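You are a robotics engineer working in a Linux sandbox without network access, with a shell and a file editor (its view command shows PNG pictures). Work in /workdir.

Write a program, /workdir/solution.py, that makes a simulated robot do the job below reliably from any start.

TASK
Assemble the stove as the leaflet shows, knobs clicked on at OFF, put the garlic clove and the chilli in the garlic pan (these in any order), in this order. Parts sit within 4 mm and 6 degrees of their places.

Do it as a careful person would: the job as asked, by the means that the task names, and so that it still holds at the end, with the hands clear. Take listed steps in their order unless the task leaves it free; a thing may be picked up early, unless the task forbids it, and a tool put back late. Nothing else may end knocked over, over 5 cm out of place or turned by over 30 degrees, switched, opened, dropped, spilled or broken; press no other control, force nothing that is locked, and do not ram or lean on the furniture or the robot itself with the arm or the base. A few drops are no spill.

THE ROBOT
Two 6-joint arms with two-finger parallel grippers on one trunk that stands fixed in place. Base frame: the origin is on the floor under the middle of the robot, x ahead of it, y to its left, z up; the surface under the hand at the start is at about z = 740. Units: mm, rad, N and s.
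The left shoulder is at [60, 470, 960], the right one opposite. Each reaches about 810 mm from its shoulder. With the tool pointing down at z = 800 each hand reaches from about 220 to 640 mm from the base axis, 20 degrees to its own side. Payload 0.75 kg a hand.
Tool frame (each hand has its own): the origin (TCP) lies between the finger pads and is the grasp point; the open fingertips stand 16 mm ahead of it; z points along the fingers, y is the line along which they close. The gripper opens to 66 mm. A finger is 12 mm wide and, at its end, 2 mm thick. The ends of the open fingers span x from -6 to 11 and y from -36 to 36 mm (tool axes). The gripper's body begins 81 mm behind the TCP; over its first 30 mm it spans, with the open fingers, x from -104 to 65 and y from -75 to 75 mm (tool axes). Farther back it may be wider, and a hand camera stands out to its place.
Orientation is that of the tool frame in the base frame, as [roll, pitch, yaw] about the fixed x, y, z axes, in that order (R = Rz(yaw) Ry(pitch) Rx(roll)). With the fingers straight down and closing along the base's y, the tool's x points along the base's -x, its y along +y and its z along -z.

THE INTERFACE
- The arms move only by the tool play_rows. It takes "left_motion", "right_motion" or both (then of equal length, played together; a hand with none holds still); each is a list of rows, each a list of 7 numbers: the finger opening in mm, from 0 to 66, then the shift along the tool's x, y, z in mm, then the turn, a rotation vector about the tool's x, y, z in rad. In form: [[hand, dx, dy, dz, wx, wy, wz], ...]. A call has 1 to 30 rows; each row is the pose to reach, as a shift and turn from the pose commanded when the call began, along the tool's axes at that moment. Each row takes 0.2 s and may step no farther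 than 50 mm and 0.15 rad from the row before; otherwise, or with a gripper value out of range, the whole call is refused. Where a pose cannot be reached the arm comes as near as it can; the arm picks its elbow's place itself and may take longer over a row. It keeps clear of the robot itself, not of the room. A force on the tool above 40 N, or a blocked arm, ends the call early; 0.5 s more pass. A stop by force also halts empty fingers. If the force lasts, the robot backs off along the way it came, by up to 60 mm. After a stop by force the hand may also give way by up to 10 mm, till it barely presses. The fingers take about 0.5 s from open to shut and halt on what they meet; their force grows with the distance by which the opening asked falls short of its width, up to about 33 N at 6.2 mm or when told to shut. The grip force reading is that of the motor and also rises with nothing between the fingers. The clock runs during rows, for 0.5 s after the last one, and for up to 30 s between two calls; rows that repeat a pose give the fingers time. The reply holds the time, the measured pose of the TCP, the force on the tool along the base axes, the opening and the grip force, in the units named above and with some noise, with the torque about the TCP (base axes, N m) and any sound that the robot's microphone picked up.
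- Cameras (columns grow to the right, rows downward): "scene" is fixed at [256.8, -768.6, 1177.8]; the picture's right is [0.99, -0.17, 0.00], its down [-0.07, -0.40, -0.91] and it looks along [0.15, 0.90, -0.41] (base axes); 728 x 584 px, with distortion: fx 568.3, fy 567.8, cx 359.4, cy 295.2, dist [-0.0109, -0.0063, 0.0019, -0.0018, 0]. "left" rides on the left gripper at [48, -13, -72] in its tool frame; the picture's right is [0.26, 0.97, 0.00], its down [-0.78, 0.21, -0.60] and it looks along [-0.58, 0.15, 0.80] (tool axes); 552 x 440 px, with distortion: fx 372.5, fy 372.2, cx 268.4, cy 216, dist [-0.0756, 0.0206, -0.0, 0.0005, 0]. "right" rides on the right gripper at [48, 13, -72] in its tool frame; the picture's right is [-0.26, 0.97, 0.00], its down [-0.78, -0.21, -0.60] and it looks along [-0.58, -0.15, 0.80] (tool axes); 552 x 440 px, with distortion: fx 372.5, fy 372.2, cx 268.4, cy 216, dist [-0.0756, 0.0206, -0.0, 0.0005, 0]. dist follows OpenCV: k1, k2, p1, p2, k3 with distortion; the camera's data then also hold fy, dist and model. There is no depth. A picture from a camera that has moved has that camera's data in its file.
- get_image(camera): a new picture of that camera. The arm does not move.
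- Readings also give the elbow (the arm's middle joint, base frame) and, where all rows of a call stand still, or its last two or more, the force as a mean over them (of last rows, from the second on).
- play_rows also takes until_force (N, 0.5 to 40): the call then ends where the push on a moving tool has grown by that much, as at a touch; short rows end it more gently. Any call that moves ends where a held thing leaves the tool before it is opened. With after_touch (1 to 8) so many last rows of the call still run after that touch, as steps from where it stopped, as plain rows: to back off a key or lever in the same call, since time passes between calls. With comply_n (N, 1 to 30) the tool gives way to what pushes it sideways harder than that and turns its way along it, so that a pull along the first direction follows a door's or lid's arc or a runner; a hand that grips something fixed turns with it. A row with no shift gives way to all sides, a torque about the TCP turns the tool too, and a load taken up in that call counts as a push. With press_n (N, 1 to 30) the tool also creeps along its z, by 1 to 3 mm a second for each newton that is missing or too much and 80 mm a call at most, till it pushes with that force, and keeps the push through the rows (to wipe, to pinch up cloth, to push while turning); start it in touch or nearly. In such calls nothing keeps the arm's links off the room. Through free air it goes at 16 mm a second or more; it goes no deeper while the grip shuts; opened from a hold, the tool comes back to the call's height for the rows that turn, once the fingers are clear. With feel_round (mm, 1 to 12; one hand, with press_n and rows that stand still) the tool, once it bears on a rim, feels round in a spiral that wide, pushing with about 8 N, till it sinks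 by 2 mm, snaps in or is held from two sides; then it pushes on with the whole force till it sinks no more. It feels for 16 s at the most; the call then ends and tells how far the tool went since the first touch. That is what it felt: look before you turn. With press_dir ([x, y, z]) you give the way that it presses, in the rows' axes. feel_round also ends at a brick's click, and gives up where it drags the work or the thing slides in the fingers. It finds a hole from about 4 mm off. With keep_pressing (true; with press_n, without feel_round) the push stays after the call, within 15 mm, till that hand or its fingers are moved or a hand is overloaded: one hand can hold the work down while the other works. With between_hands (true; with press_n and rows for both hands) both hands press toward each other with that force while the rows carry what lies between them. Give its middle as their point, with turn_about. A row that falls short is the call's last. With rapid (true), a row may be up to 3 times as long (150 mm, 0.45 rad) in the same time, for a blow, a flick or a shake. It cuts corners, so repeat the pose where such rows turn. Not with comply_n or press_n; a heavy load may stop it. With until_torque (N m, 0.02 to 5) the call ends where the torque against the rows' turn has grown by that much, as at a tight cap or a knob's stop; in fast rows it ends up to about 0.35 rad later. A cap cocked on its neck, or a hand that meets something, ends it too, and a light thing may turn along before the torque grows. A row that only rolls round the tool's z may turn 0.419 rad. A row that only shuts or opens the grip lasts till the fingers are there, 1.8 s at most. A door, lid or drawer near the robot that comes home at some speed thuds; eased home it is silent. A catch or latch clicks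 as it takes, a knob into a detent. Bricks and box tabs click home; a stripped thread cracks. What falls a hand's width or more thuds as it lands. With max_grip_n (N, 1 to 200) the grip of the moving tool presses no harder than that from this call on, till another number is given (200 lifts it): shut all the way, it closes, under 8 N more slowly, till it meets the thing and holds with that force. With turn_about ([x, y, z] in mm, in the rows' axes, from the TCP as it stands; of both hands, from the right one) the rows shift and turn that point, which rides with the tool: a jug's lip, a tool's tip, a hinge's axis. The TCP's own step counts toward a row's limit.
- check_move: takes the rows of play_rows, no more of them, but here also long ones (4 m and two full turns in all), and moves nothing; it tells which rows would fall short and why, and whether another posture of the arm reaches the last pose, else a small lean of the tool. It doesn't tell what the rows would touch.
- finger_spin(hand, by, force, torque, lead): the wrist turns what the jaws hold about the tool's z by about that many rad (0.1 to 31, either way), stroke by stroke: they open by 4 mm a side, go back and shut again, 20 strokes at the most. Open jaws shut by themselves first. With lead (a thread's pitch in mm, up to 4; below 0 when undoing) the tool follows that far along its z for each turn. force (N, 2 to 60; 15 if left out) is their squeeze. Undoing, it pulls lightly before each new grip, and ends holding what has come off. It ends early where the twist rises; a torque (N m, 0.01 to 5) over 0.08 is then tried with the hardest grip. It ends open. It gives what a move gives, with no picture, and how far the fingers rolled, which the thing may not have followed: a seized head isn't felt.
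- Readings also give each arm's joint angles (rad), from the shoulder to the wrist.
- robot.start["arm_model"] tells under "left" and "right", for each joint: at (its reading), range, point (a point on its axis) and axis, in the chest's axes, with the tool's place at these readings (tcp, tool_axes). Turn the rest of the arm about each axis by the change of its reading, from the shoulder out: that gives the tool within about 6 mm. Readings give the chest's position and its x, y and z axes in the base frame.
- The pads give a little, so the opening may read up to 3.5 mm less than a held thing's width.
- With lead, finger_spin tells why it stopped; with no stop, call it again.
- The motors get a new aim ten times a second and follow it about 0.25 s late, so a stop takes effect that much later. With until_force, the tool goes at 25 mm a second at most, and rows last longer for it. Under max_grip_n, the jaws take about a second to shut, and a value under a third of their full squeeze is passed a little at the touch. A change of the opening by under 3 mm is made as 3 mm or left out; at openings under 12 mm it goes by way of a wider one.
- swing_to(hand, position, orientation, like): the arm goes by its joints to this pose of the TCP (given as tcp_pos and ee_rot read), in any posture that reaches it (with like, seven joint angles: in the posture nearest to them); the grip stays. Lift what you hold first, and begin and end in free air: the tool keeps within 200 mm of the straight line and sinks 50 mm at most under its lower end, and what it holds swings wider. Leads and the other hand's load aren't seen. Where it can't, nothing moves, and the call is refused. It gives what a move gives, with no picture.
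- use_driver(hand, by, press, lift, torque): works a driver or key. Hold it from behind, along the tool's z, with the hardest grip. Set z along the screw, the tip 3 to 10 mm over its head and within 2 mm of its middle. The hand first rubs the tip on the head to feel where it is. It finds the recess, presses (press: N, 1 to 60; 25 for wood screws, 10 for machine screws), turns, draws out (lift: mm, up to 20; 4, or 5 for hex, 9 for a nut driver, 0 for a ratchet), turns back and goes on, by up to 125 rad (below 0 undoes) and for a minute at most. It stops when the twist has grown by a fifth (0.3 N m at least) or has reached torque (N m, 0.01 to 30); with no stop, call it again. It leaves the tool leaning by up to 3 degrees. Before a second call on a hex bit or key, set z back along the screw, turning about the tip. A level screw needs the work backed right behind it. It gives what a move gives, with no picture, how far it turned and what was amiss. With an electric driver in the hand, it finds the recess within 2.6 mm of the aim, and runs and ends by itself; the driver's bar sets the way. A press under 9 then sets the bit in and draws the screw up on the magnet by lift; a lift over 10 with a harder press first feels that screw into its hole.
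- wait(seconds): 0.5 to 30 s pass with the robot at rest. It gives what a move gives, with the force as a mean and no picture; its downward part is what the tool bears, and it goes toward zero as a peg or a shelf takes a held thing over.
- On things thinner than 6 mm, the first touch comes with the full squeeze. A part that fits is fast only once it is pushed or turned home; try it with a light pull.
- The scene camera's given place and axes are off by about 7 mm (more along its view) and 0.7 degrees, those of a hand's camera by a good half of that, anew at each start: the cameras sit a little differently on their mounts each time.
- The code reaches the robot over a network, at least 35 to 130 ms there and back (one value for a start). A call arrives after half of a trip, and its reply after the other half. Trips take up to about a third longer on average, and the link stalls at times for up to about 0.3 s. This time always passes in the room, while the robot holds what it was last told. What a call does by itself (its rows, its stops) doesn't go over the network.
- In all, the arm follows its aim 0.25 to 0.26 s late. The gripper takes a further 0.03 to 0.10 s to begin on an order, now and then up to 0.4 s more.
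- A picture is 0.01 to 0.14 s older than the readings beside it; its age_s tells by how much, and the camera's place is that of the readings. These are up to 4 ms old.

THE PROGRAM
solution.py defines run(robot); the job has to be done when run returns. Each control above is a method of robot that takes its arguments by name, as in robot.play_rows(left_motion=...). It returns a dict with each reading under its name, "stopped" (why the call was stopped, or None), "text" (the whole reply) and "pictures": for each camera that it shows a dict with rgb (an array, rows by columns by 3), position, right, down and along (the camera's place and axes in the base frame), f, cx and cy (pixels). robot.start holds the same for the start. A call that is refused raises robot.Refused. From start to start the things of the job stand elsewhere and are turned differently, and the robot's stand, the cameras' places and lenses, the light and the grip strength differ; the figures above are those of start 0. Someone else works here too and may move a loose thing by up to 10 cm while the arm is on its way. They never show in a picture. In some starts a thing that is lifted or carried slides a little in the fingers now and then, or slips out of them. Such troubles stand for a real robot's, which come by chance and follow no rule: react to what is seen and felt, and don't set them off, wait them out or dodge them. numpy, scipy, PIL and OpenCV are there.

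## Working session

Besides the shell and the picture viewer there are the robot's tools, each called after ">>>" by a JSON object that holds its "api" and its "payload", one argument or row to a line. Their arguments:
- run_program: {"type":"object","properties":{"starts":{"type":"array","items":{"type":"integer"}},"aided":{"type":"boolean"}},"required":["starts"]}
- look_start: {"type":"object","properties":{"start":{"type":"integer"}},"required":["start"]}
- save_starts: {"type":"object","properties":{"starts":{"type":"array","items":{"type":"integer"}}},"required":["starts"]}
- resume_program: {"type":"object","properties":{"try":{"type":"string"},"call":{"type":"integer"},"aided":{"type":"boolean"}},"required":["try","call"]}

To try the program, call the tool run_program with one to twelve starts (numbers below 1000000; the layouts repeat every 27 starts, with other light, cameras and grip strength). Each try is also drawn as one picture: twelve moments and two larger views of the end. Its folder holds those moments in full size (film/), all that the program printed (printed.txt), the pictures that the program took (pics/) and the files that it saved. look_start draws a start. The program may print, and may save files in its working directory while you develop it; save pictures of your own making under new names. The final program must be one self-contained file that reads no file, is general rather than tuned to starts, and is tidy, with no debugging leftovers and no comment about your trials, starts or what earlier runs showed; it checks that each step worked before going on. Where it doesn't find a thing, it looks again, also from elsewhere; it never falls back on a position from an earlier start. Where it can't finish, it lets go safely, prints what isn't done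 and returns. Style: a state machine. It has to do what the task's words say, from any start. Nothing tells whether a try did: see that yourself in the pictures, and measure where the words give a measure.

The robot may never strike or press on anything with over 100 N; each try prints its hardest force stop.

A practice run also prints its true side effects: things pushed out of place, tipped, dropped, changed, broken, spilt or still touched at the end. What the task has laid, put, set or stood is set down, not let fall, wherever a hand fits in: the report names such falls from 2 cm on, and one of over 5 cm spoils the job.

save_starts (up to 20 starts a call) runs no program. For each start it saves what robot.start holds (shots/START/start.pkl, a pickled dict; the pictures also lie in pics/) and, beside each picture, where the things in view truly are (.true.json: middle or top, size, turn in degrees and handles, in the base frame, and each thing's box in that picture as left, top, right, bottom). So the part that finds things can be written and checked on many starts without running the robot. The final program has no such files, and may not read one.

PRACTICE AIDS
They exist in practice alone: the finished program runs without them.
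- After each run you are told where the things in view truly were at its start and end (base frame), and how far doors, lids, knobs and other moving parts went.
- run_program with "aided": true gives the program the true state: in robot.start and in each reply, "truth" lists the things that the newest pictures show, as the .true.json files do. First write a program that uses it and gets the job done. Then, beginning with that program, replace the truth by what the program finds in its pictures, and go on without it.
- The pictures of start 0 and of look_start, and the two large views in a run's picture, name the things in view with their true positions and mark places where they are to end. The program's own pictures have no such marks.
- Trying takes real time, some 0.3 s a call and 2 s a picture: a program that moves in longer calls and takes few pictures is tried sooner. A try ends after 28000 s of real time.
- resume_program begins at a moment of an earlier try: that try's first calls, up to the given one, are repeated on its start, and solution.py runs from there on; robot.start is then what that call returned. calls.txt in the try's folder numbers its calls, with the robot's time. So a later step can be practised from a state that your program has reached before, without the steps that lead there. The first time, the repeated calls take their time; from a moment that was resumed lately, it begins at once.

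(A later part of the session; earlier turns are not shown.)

```bash
cd /workdir; for d in runs/056_*; do echo "== $d"; grep "DROP\|EXAMINE\|LOST\|SKIP\|STOP\|cpu\|Trace" $d/out.txt | cut -c1-150; done
```

```text
== runs/056_start1
#90 DROP drip bowl in the large well by -33 (64.6 -353.3 910.8|1.1 -11.6 5)
  #95 EXAMINE g0 0.93 mid(109 -389 760) lean 1 -> g0 0.84 mid(108 -389 761) lean 1 T(109 -388 761|4 -83)
#168 DROP drip bowl in the small well by -46 (232.5 -374.1 1006.7|-22.9 -13.1 -33)
  #174 EXAMINE g1 0.89 mid(210 -300 762) lean 5 -> g0 0.96 mid(210 -300 763) lean 5 T(212 -298 762|5 -135)
#224 DROP large burner head on its jet by 47 (-36.3 -331.9 811.3|-36.0 21.5 9)
  #229 EXAMINE g0 1.00 mid(-44 -327 766) lean 0 -> g0 0.98 mid(-44 -327 766) lean 0 T(-42 -327 766|0 -90)
#295 DROP small burner head on its jet by -28 (40.1 -116.1 858.5|-13.1 -23.2 43)
  #301 EXAMINE g1 0.83 mid(46 -101 811) lean 54 -> g1 0.91 mid(46 -101 812) lean 59 T(46 -101 813|59 -42)
  #331 EXAMINE g0 0.94 mid(-101 -195 831) lean 0 -> g0 0.93 mid(-100 -196 832) lean 0 T(-100 -196 832|0 134)
#386 DROP large burner cap on its head by -31 (-86.8 -205.8 863.7|-16.1 -25.1 24)
  #391 EXAMINE g2 1.00? mid(-90 -200 820) lean 160 -> g0 0.92 mid(-90 -199 817) lean 1 T(-89 -200 818|5 -53)
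#434 DROP small burner cap on its head by -27 (-23.4 -323.4 885.6|-32.5 6.7 -41)
  #439 EXAMINE g2 1.00 mid(7 -328 744) lean 171 -> g0 0.91 mid(6 -328 752) lean 1 T(8 -328 749|0 -121)
#520 DROP pan support over the small burner by 26 (110.9 168.4 911.7|15.5 19.5 -35)
LOST
#622 DROP knob on the large burner's spindle by -48 (-82.7 -204.0 854.8|-42.3 0.2 0)
  #627 EXAMINE g0 0.96 mid(-72 -201 823) lean 0 -> g0 0.97 mid(-73 -201 827) lean 0 T(-74 -202 826|10 -91)
#673 DROP knob on the small burner's spindle by -25 (-102.0 -133.9 865.7|0.7 -24.6 1)
  #679 EXAMINE g0 0.99 mid(-95 -154 823) lean 0 -> g0 1.00 mid(-95 -154 823) lean 0 T(-94 -155 822|0 -60)
  #707 play_rows STOP ['the left tool went since the first touch: [-0.9, 1.2, -8.5]', 'stopped in row 10 (left hand): it sank and bears again, or is h
#729 DROP spoon in its rest by -25 (200.9 -527.6 869.1|1.9 -23.5 3)
  #734 EXAMINE g0 1.00 mid(201 -523 758) lean 0 -> g0 0.99 mid(201 -523 757) lean 0 T(206 -521 757|0 -87)
  #765 EXAMINE g1 0.81 mid(-29 -174 842) lean 5 -> g0 0.79 mid(-29 -177 826) lean 0 T(-27 -176 824|0 -16)
cpu 436
== runs/056_start11
#88 DROP drip bowl in the large well by 40 (-64.0 -266.4 888.1|15.7 23.7 43)
  #96 EXAMINE g1 0.88 mid(-50 -339 783) lean 31 -> g1 0.87 mid(-50 -339 783) lean 31 T(-48 -339 782|31 -37)
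#212 DROP small burner head on its jet by 24 (253.9 -475.3 788.4|-8.7 18.4 -8)
  #217 EXAMINE g0 0.90 mid(254 -478 766) lean 0 -> g0 0.88 mid(254 -477 765) lean 0 T(255 -478 766|0 -99)
#330 DROP small burner cap on its head by -29 (-75.6 -363.0 872.6|-20.7 -16.4 9)
  #336 EXAMINE g2 1.00 mid(-50 -343 741) lean 179 -> g0 0.90 mid(-52 -344 750) lean 0 T(-51 -345 749|0 -77)
#382 DROP pan support over the large burner by 45 (-44.2 381.4 839.1|40.3 -0.0 -3)
  #387 EXAMINE g0 0.88 mid(-78 372 765) lean 3 -> g0 0.85 mid(-78 373 765) lean 3 T(-82 374 766|3 -87)
#452 DROP knob on the large burner's spindle by -34 (-105.5 -331.7 854.8|18.9 -25.6 39)
  #457 EXAMINE g1 0.74 mid(-64 -258 760) lean 116 -> None T(-36 -387 757|129 146)
  #465 EXAMINE g1 0.69 mid(-36 -389 760) lean 102 -> g1 0.88 mid(-37 -387 757) lean 129 T(-36 -387 757|129 146)
  #496 EXAMINE g0 0.98 mid(-102 -195 822) lean 0 -> g0 0.98 mid(-102 -195 823) lean 0 T(-101 -196 822|0 -91)
#535 DROP knob on the small burner's spindle by -30 (-93.2 -208.2 852.3|-21.1 -18.4 41)
  #541 EXAMINE g0 0.97 mid(-92 -209 822) lean 0 -> g0 0.97 mid(-93 -209 824) lean 0 T(-92 -210 822|0 -48)
#604 DROP spoon in its rest by -40 (-0.7 9.6 870.7|0.1 -36.9 0)
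  #609 EXAMINE g0 0.99 mid(-2 2 817) lean 0 -> g0 0.99 mid(-2 2 819) lean 0 T(-2 3 816|0 -92)
cpu 284
== runs/056_start15
#88 DROP drip bowl in the large well by -51 (10.3 -379.7 872.8|-8.3 -26.9 -2)
  #94 EXAMINE g0 0.94 mid(6 -387 757) lean 0 -> g0 0.92 mid(7 -386 758) lean 0 T(9 -387 757|0 -92)
#168 DROP drip bowl in the small well by -24 (102.7 -240.0 875.5|6.1 25.8 -10)
  #180 EXAMINE g1 0.69 mid(250 -157 795) lean 32 -> None T(98 -259 805|57 -119)
  #186 EXAMINE g1 0.69 mid(221 -339 794) lean 34 -> None T(98 -259 805|57 -119)
  #214 EXAMINE g1 0.67 mid(428 43 862) lean 32 -> None T(34 128 805|0 -49)
  #220 EXAMINE g1 0.65 mid(308 -98 793) lean 34 -> None T(98 -259 805|57 -119)
  #226 EXAMINE g1 0.57 mid(311 -43 793) lean 35 -> None T(98 -259 805|57 -119)
  #235 EXAMINE g1 0.61 mid(359 -363 796) lean 30 -> None T(98 -259 805|57 -119)
  #241 EXAMINE g1 0.59 mid(349 -449 794) lean 32 -> None T(98 -259 805|57 -119)
  #247 EXAMINE g1 0.57 mid(290 -451 795) lean 32 -> None T(98 -259 805|57 -119)
  #269 EXAMINE g1 0.56 mid(234 -108 799) lean 30 -> None T(98 -259 805|57 -119)
  #278 EXAMINE g1 0.57 mid(197 -670 795) lean 31 -> None T(98 -259 805|57 -119)
  #289 EXAMINE g1 0.60 mid(325 -5 794) lean 33 -> None T(34 128 805|0 -49)
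  #295 EXAMINE g1 0.58 mid(319 55 795) lean 32 -> None T(34 128 805|0 -49)
  #301 EXAMINE g1 0.56 mid(412 116 861) lean 31 -> None T(34 128 805|0 -49)
  #310 EXAMINE g1 0.91 mid(223 -604 793) lean 31 -> None T(98 -259 805|57 -119)
  #316 EXAMINE g1 0.79 mid(220 -639 795) lean 29 -> None T(98 -259 805|57 -119)
  #322 EXAMINE g1 0.78 mid(192 -604 794) lean 31 -> None T(98 -259 805|57 -119)
  #347 EXAMINE g1 0.65 mid(339 149 795) lean 31 -> None T(34 128 805|0 -49)
  #353 EXAMINE g1 0.58 mid(353 174 794) lean 31 -> None T(34 128 805|0 -49)
  #362 EXAMINE g1 0.59 mid(366 -772 793) lean 32 -> None T(98 -259 805|57 -119)
  #368 EXAMINE g1 0.56 mid(427 -825 841) lean 29 -> None T(98 -259 805|57 -119)
  #387 EXAMINE g1 0.85 mid(447 374 794) lean 31 -> None T(34 128 805|0 -49)
  #393 EXAMINE g1 0.84 mid(448 408 794) lean 31 -> None T(34 128 805|0 -49)
  #399 EXAMINE g1 0.80 mid(448 344 794) lean 31 -> None T(34 128 805|0 -49)
  #415 EXAMINE g1 0.88 mid(407 549 783) lean 20 -> None T(34 128 805|0 -49)
LOST
#473 DROP small burner head on its jet by -35 (170.8 -444.6 859.1|14.5 -26.1 23)
  #478 EXAMINE g1 0.65 mid(211 -455 765) lean 85 -> g1 0.88 mid(210 -456 766) lean 76 T(212 -455 764|76 -98)
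  #507 EXAMINE g0 0.90 mid(-103 -210 831) lean 0 -> g0 0.90 mid(-104 -210 832) lean 0 T(-102 -211 832|0 2)
  #535 play_rows STOP ['the left tool went since the first touch: [-0.2, 0.0, -6.1]', 'stopped in row 10 (left hand): it sank and bears again, or is h
#632 DROP small burner cap on its head by -25 (-71.6 -182.4 879.1|-17.8 15.2 -118)
  #637 EXAMINE g2 1.00 mid(-69 -188 819) lean 152 -> g0 0.96 mid(-69 -189 822) lean 1 T(-68 -189 819|10 153)
#684 DROP pan support over the large burner by -29 (34.2 196.4 876.6|-27.0 0.5 89)
  #689 EXAMINE g1 0.85 mid(34 195 836) lean 9 -> g1 0.86 mid(33 195 837) lean 9 T(32 195 837|9 -92)
#730 DROP pan support over the small burner by -51 (137.0 256.9 959.2|-40.3 17.9 66)
  #739 EXAMINE g1 0.65 mid(251 208 771) lean 4 -> g0 0.82 mid(258 204 764) lean 4 T(256 207 763|4 -91)
#779 DROP knob on the large burner's spindle by -53 (-122.0 -475.2 848.2|14.0 -42.1 13)
  #784 EXAMINE g1 0.90 mid(-109 -529 756) lean 129 -> g1 0.87 mid(-109 -528 757) lean 127 T(-108 -530 757|126 104)
  #814 EXAMINE g0 0.98 mid(-103 -196 822) lean 0 -> g0 0.98 mid(-103 -196 823) lean 0 T(-102 -197 822|0 91)
  #854 EXAMINE g0 0.93 mid(-48 -533 757) lean 0 -> g0 0.98 mid(-48 -533 758) lean 0 T(-46 -535 756|0 -137)
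#870 DROP knob on the small burner's spindle by -29 (-39.7 -522.2 820.7|-18.2 -19.1 -39)
  #875 EXAMINE g0 0.91 mid(-35 -518 758) lean 0 -> g0 0.98 mid(-35 -518 759) lean 0 T(-33 -519 756|0 -134)
  #923 play_rows STOP ['the left tool went since the first touch: [0.2, 0.0, -7.7]', 'stopped in row 10 (left hand): it sank and bears again, or is he
#943 DROP spoon in its rest by 46 (124.2 -587.5 831.5|2.9 40.1 -7)
  #948 EXAMINE g0 0.76 mid(37 -583 758) lean 0 -> None T(121 -605 761|51 -105)
  #955 EXAMINE g0 0.69 mid(120 -605 758) lean 0 -> None T(121 -605 761|51 -105)
  #962 EXAMINE g0 0.69 mid(7 -575 758) lean 0 -> None T(121 -605 761|51 -105)
  #971 EXAMINE g1 0.63 mid(118 -607 784) lean 15 -> None T(121 -605 761|51 -105)
  #982 EXAMINE g1 0.67 mid(40 -586 785) lean 4 -> None T(121 -605 761|51 -105)
  #993 EXAMINE g1 0.61 mid(91 -606 784) lean 12 -> None T(121 -605 761|51 -105)
  #1012 EXAMINE g1 0.56 mid(256 -373 783) lean 17 -> None T(121 -605 761|51 -105)
  #1043 EXAMINE g1 0.57 mid(-53 -207 876) lean 17 -> None T(121 -605 761|51 -105)
LOST
cpu 691
== runs/056_start19
#87 DROP drip bowl in the large well by 48 (-22.2 -372.7 869.2|9.3 52.7 -0)
  #92 EXAMINE g1 0.97 mid(-29 -411 762) lean 5 -> g0 0.89 mid(-28 -410 762) lean 2 T(-26 -410 763|7 -76)
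  #103 EXAMINE g1 0.93 mid(-29 -410 764) lean 7 -> g0 0.88 mid(-28 -410 761) lean 2 T(-26 -410 763|7 -76)
  #157 play_rows STOP ['stopped in row 4 (left hand): the held thing left the tool; the commanded pose is now the measured one']
  #163 EXAMINE g1 0.89 mid(36 145 812) lean 9 -> g1 0.93 mid(36 144 814) lean 12 T(36 144 813|11 -31)
  #175 play_rows STOP ['stopped in row 18 (left hand): the force on the tool passed its limit at 42 N (the readings are from after the stop); the comm
#264 DROP small burner head on its jet by 49 (58.1 -366.6 866.5|-21.2 35.7 16)
  #269 EXAMINE g1 0.94 mid(62 -372 766) lean 75 -> g1 0.88 mid(62 -371 764) lean 77 T(65 -371 764|76 -110)
  #299 EXAMINE g0 0.86 mid(-100 -196 831) lean 0 -> g0 0.88 mid(-100 -196 832) lean 0 T(-99 -196 832|0 69)
  #354 play_rows STOP ['stopped in row 7 (right hand): the held thing left the tool; the commanded pose is now the measured one']
#356 DROP large burner cap on its head by 58 (-98.5 -212.8 869.0|9.1 -46.6 -123)
  #363 EXAMINE g2 0.85 mid(-88 -291 757) lean 156 -> None T(-86 -292 754|171 -160)
  #381 EXAMINE g2 0.78? mid(72 -236 849) lean 113 -> None T(-86 -292 754|171 -160)
  #387 EXAMINE g2 0.71? mid(-11 -258 772) lean 111 -> None T(-86 -292 754|171 -160)
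  #399 EXAMINE g2 0.75? mid(30 -127 824) lean 170 -> None T(-86 -292 754|171 -160)
  #406 EXAMINE g1 0.64 mid(13 -181 847) lean 63 -> None T(-86 -292 754|171 -160)
  #446 EXAMINE g2 0.75? mid(190 -565 769) lean 123 -> None T(-86 -292 754|171 -160)
  #471 EXAMINE g2 0.55? mid(421 109 762) lean 144 -> None T(-86 -292 754|171 -160)
  #487 EXAMINE g2 0.60? mid(199 270 761) lean 140 -> None T(-86 -292 754|171 -160)
LOST
#535 DROP small burner cap on its head by -57 (10.3 -183.2 884.0|-30.9 -34.2 39)
  #540 EXAMINE g2 0.72? mid(75 -240 833) lean 113 -> None T(24 -165 808|28 -48)
  #548 EXAMINE g2 0.57? mid(17 -169 821) lean 158 -> None T(24 -165 808|28 -48)
  #556 EXAMINE g2 0.66 mid(97 -268 765) lean 122 -> None T(24 -165 808|28 -48)
  #570 EXAMINE g2 0.66? mid(124 -269 766) lean 120 -> None T(24 -165 808|28 -48)
  #580 EXAMINE g1 0.68 mid(-94 -290 762) lean 41 -> g1 0.88 mid(-88 -293 759) lean 18 T(24 -165 808|28 -48)
  #619 EXAMINE g2 0.81? mid(-105 -412 762) lean 125 -> g1 0.96 mid(-101 -412 755) lean 11 T(24 -165 808|28 -48)
  #692 EXAMINE g2 0.75? mid(-103 -414 762) lean 129 -> g1 0.98 mid(-100 -413 754) lean 11 T(24 -165 808|28 -48)
  #708 EXAMINE g1 0.60 mid(27 -546 766) lean 54 -> None T(24 -165 808|28 -48)
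  #717 EXAMINE g2 0.88? mid(-101 -412 754) lean 170 -> g1 0.97 mid(-100 -412 754) lean 13 T(24 -165 808|28 -48)
SKIP
#802 DROP knob on the large burner's spindle by 59 (-134.4 -465.1 867.9|45.8 18.3 22)
  #807 EXAMINE g1 0.90 mid(-145 -467 765) lean 20 -> g1 0.88 mid(-143 -471 762) lean 12 T(-140 -473 761|15 -73)
  #830 EXAMINE g0 1.00 mid(-17 -480 757) lean 0 -> g0 0.96 mid(-17 -480 757) lean 0 T(-14 -481 756|0 -43)
#922 DROP knob on the small burner's spindle by 26 (-109.1 -175.4 869.6|5.9 -25.0 -78)
  #927 EXAMINE g0 0.99 mid(-110 -172 823) lean 0 -> g0 0.99 mid(-110 -172 823) lean 0 T(-109 -173 822|0 -167)
#968 DROP spoon in its rest by -23 (73.3 -386.0 952.0|-19.2 -10.3 28)
  #973 EXAMINE g0 0.95 mid(78 -384 758) lean 0 -> g0 0.98 mid(84 -382 749) lean 0 T(85 -382 749|0 -62)
cpu 726
== runs/056_start23
#110 DROP drip bowl in the small well by -39 (117.2 -408.4 897.4|30.9 0.7 -33)
  #116 EXAMINE g0 0.95 mid(106 -407 757) lean 0 -> g0 0.98 mid(106 -407 757) lean 0 T(109 -408 757|0 -105)
#189 DROP large burner head on its jet by 51 (-32.7 -56.6 885.7|16.4 41.4 26)
  #194 EXAMINE g1 0.95 mid(-58 -57 835) lean 64 -> g1 0.93 mid(-58 -57 835) lean 64 T(-57 -57 834|65 -67)
  #220 EXAMINE g0 0.91 mid(-104 -196 832) lean 0 -> g0 0.89 mid(-104 -195 832) lean 0 T(-103 -196 832|0 -182)
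#271 DROP small burner head on its jet by -23 (179.9 -506.8 815.3|11.9 -15.1 14)
  #276 EXAMINE g1 0.80 mid(144 -486 764) lean 79 -> g1 0.89 mid(145 -486 764) lean 79 T(148 -488 764|79 -141)
  #309 EXAMINE g0 0.91 mid(-100 -196 831) lean 0 -> g0 0.93 mid(-100 -196 832) lean 0 T(-99 -198 832|0 -136)
#381 DROP large burner cap on its head by -37 (-46.4 -63.4 881.9|-15.4 -30.3 -15)
  #386 EXAMINE g2 1.00? mid(-53 -62 820) lean 166 -> g0 0.97 mid(-53 -62 820) lean 0 T(-52 -61 820|0 -108)
#454 DROP pan support over the large burner by 26 (13.4 242.1 899.1|1.2 25.0 88)
LOST
#590 DROP knob on the large burner's spindle by -33 (-143.8 -432.8 856.2|11.7 -20.3 -67)
  #595 EXAMINE g1 0.61 mid(-161 -402 763) lean 94 -> None T(-160 -406 763|89 -183)
  #610 EXAMINE g1 0.62 mid(-104 -270 763) lean 88 -> None T(-160 -406 763|89 -183)
  #618 EXAMINE g1 0.57 mid(-286 -401 756) lean 122 -> None T(-160 -406 763|89 -183)
  #628 EXAMINE g1 0.64 mid(-252 -515 756) lean 130 -> None T(-140 -471 756|0 -71)
  #634 EXAMINE g1 0.64 mid(-246 -442 757) lean 130 -> None T(-160 -406 763|89 -183)
  #649 EXAMINE g1 0.65 mid(-52 -203 830) lean 85 -> None T(-160 -406 763|89 -183)
  #658 EXAMINE g1 0.61 mid(30 -204 825) lean 109 -> None T(-160 -406 763|89 -183)
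  #664 EXAMINE g1 0.60 mid(94 -166 832) lean 85 -> None T(-160 -406 763|89 -183)
  #670 EXAMINE g1 0.59 mid(13 -147 829) lean 89 -> None T(-160 -406 763|89 -183)
  #680 EXAMINE g1 0.68 mid(-131 -596 763) lean 111 -> None T(-140 -471 756|0 -71)
  #688 EXAMINE g1 0.56 mid(218 -267 765) lean 29 -> None T(-160 -406 763|89 -183)
  #698 EXAMINE g1 0.74 mid(117 -786 758) lean 124 -> None T(-140 -471 756|0 -71)
  #704 EXAMINE g1 0.64 mid(114 -824 758) lean 125 -> None T(-140 -471 756|0 -71)
  #712 EXAMINE g1 0.58 mid(211 -683 760) lean 144 -> None T(-140 -471 756|0 -71)
  #718 EXAMINE g1 0.57 mid(180 -680 762) lean 39 -> None T(-140 -471 756|0 -71)
  #724 EXAMINE g1 0.56 mid(247 -686 762) lean 39 -> None T(-140 -471 756|0 -71)
  #735 EXAMINE g1 0.63 mid(133 -280 757) lean 126 -> None T(-160 -406 763|89 -183)
  #741 EXAMINE g1 0.59 mid(64 -175 830) lean 94 -> None T(-160 -406 763|89 -183)
  #749 EXAMINE g1 0.69 mid(28 -76 831) lean 107 -> None T(-160 -406 763|89 -183)
  #756 EXAMINE g1 0.66 mid(122 -127 833) lean 60 -> None T(-160 -406 763|89 -183)
  #765 EXAMINE g1 0.68 mid(288 -696 763) lean 28 -> None T(-140 -471 756|0 -71)
  #771 EXAMINE g1 0.63 mid(168 -623 769) lean 52 -> None T(-140 -471 756|0 -71)
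  #779 EXAMINE g1 0.59 mid(-173 -317 762) lean 36 -> None T(-160 -406 763|89 -183)
  #791 EXAMINE g1 0.58 mid(-235 -339 767) lean 78 -> None T(-160 -406 763|89 -183)
  #803 EXAMINE g1 0.68 mid(46 -119 835) lean 52 -> None T(-160 -406 763|89 -183)
  #816 EXAMINE g1 0.65 mid(368 -125 764) lean 29 -> None T(-160 -406 763|89 -183)
  #822 EXAMINE g1 0.63 mid(433 -112 764) lean 28 -> None T(-160 -406 763|89 -183)
  #830 EXAMINE g1 0.58 mid(-89 203 836) lean 51 -> None T(-160 -406 763|89 -183)
  #837 EXAMINE g1 0.56 mid(-216 -18 763) lean 36 -> None T(-160 -406 763|89 -183)
  #845 EXAMINE g1 0.57 mid(-3 -43 830) lean 65 -> None T(-160 -406 763|89 -183)
  #852 EXAMINE g1 0.56 mid(88 112 821) lean 133 -> None T(-160 -406 763|89 -183)
  #862 EXAMINE g1 0.80 mid(328 -758 764) lean 37 -> None T(-140 -471 756|0 -71)
  #868 EXAMINE g1 0.75 mid(328 -786 763) lean 37 -> None T(-140 -471 756|0 -71)
  #877 EXAMINE g1 0.63 mid(415 42 764) lean 85 -> None T(-160 -406 763|89 -183)
  #883 EXAMINE g1 0.59 mid(379 36 764) lean 151 -> None T(-160 -406 763|89 -183)
  #891 EXAMINE g1 0.57 mid(108 -42 833) lean 54 -> None T(-160 -406 763|89 -183)
  #901 EXAMINE g1 0.68 mid(-76 228 835) lean 59 -> None T(-160 -406 763|89 -183)
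  #908 EXAMINE g1 0.62 mid(-35 230 821) lean 130 -> None T(-160 -406 763|89 -183)
  #917 EXAMINE g1 0.67 mid(25 361 756) lean 130 -> None T(-160 -406 763|89 -183)
  #924 EXAMINE g1 0.62 mid(124 245 764) lean 124 -> None T(-160 -406 763|89 -183)
  #933 EXAMINE g1 0.69 mid(451 113 765) lean 126 -> None T(-160 -406 763|89 -183)
  #941 EXAMINE g1 0.64 mid(80 363 758) lean 118 -> None T(-160 -406 763|89 -183)
  #954 EXAMINE g1 0.61 mid(93 311 760) lean 116 -> None T(-160 -406 763|89 -183)
  #961 EXAMINE g1 0.59 mid(76 500 767) lean 64 -> None T(-160 -406 763|89 -183)
  #969 EXAMINE g1 0.64 mid(162 503 759) lean 104 -> None T(-160 -406 763|89 -183)
LOST
  #991 EXAMINE g1 0.79 mid(-75 -519 766) lean 23 -> g0 0.99 mid(-71 -524 755) lean 0 T(-69 -525 756|0 -86)
#1008 DROP knob on the small burner's spindle by 39 (-80.9 -434.2 858.0|-5.4 33.3 2)
  #1013 EXAMINE g1 0.86 mid(-50 -361 763) lean 93 -> g1 0.84 mid(-45 -355 757) lean 128 T(-42 -357 757|129 31)
  #1041 EXAMINE g0 0.98 mid(-102 -195 822) lean 0 -> g0 0.98 mid(-102 -195 823) lean 0 T(-100 -196 822|0 92)
  #1063 play_rows STOP ['the left tool went since the first touch: [1.0, 3.3, -9.4]', 'stopped in row 10 (left hand): it sank and bears again, or is h
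cpu 1532
== runs/056_start7
#85 DROP drip bowl in the large well by -24 (261.5 -398.1 860.6|9.4 23.3 -20)
  #90 EXAMINE g0 0.96 mid(233 -388 758) lean 0 -> g0 0.97 mid(233 -388 758) lean 0 T(235 -387 757|0 -62)
#193 DROP large burner head on its jet by 30 (-33.7 -213.1 873.1|15.3 23.3 8)
  #198 EXAMINE g0 0.91 mid(-26 -198 831) lean 0 -> g0 0.95 mid(-26 -198 832) lean 0 T(-26 -198 832|0 -80)
#246 DROP small burner head on its jet by 24 (276.0 -482.8 859.1|-9.1 18.6 -6)
  #251 EXAMINE g1 0.94 mid(286 -507 771) lean 50 -> g1 0.89 mid(286 -507 771) lean 50 T(288 -506 770|50 -100)
  #276 EXAMINE g0 1.00 mid(82 -369 766) lean 0 -> g0 0.98 mid(81 -369 767) lean 0 T(83 -369 766|0 33)
#353 DROP large burner cap on its head by -25 (-68.7 -239.6 863.3|-21.7 -15.2 -91)
  #359 EXAMINE g2 1.00? mid(-46 -342 756) lean 175 -> g0 1.00 mid(-44 -345 751) lean 0 T(-42 -345 749|0 -145)
#441 DROP pan support over the large burner by 26 (-17.2 283.2 895.4|-0.8 24.8 2)
  #446 EXAMINE g1 0.82 mid(-25 296 799) lean 27 -> g1 0.83 mid(-24 296 799) lean 27 T(-25 296 801|27 -90)
#521 DROP knob on the large burner's spindle by 28 (-49.3 -453.8 853.8|-10.9 24.8 23)
  #526 EXAMINE g1 0.86 mid(-20 -517 757) lean 128 -> g1 0.81 mid(-21 -517 760) lean 135 T(-18 -517 757|129 115)
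  #537 EXAMINE g1 0.91 mid(-21 -516 755) lean 135 -> g1 0.81 mid(-20 -517 759) lean 128 T(-18 -517 757|129 115)
  #563 EXAMINE g0 1.00 mid(-42 -470 757) lean 0 -> g0 0.99 mid(-42 -470 758) lean 0 T(-40 -469 756|0 72)
  #605 play_rows STOP ['the left tool went since the first touch: [-1.0, 0.2, -9.0]', 'heard: snap', 'stopped in row 10 (left hand): it sank and bears
#621 DROP knob on the small burner's spindle by -31 (-71.1 -360.8 854.4|-19.2 23.4 -50)
  #626 EXAMINE g1 0.71 mid(56 -346 767) lean 86 -> g1 0.95 mid(70 -344 757) lean 130 T(71 -343 757|129 101)
  #653 EXAMINE g0 1.00 mid(-106 -195 821) lean 0 -> g0 0.97 mid(-106 -195 822) lean 0 T(-105 -195 822|0 -64)
#692 DROP spoon in its rest by -60 (181.9 -498.5 939.1|7.7 -48.1 12)
  #697 EXAMINE g0 0.74 mid(135 -518 758) lean 0 -> g1 0.92 mid(133 -517 757) lean 23 T(135 -516 756|25 -80)
cpu 389
```

```bash
cd /workdir && cat build.sh && ls src runs | tail -40 && wc -l src/*.py
```

```text
#!/bin/bash
cd /workdir; cat src/*.py > solution.py
if [ -n "$1" ]; then cat dev/log.py >> solution.py; for f in "$@"; do cat dev/$f.py >> solution.py; done; fi
python3 -c "
import os,tempfile; src=open('solution.py').read(); os.chdir(tempfile.mkdtemp()); exec(compile(src,'solution.py','exec'))" && wc -l solution.py
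051_start960
052_start101
052_start108
052_start129
052_start131
052_start139
052_start141
052_start172
052_start177
052_start212
052_start225
052_start38
052_start6
053_start6
054_start6
055_start0
055_start13
055_start17
055_start2
055_start20
055_start24
055_start5
055_start9
056_start1
056_start11
056_start15
056_start19
056_start23
056_start7

src:
a_geometry.py
b_vision.py
c_stove.py
d_arm.py
e_parts.py
f_scene.py
g_setup.py
h_plan.py
i_job.py
   148 src/a_geometry.py
   318 src/b_vision.py
    66 src/c_stove.py
   205 src/d_arm.py
   328 src/e_parts.py
   127 src/f_scene.py
    64 src/g_setup.py
   252 src/h_plan.py
   528 src/i_job.py
  2036 total
```

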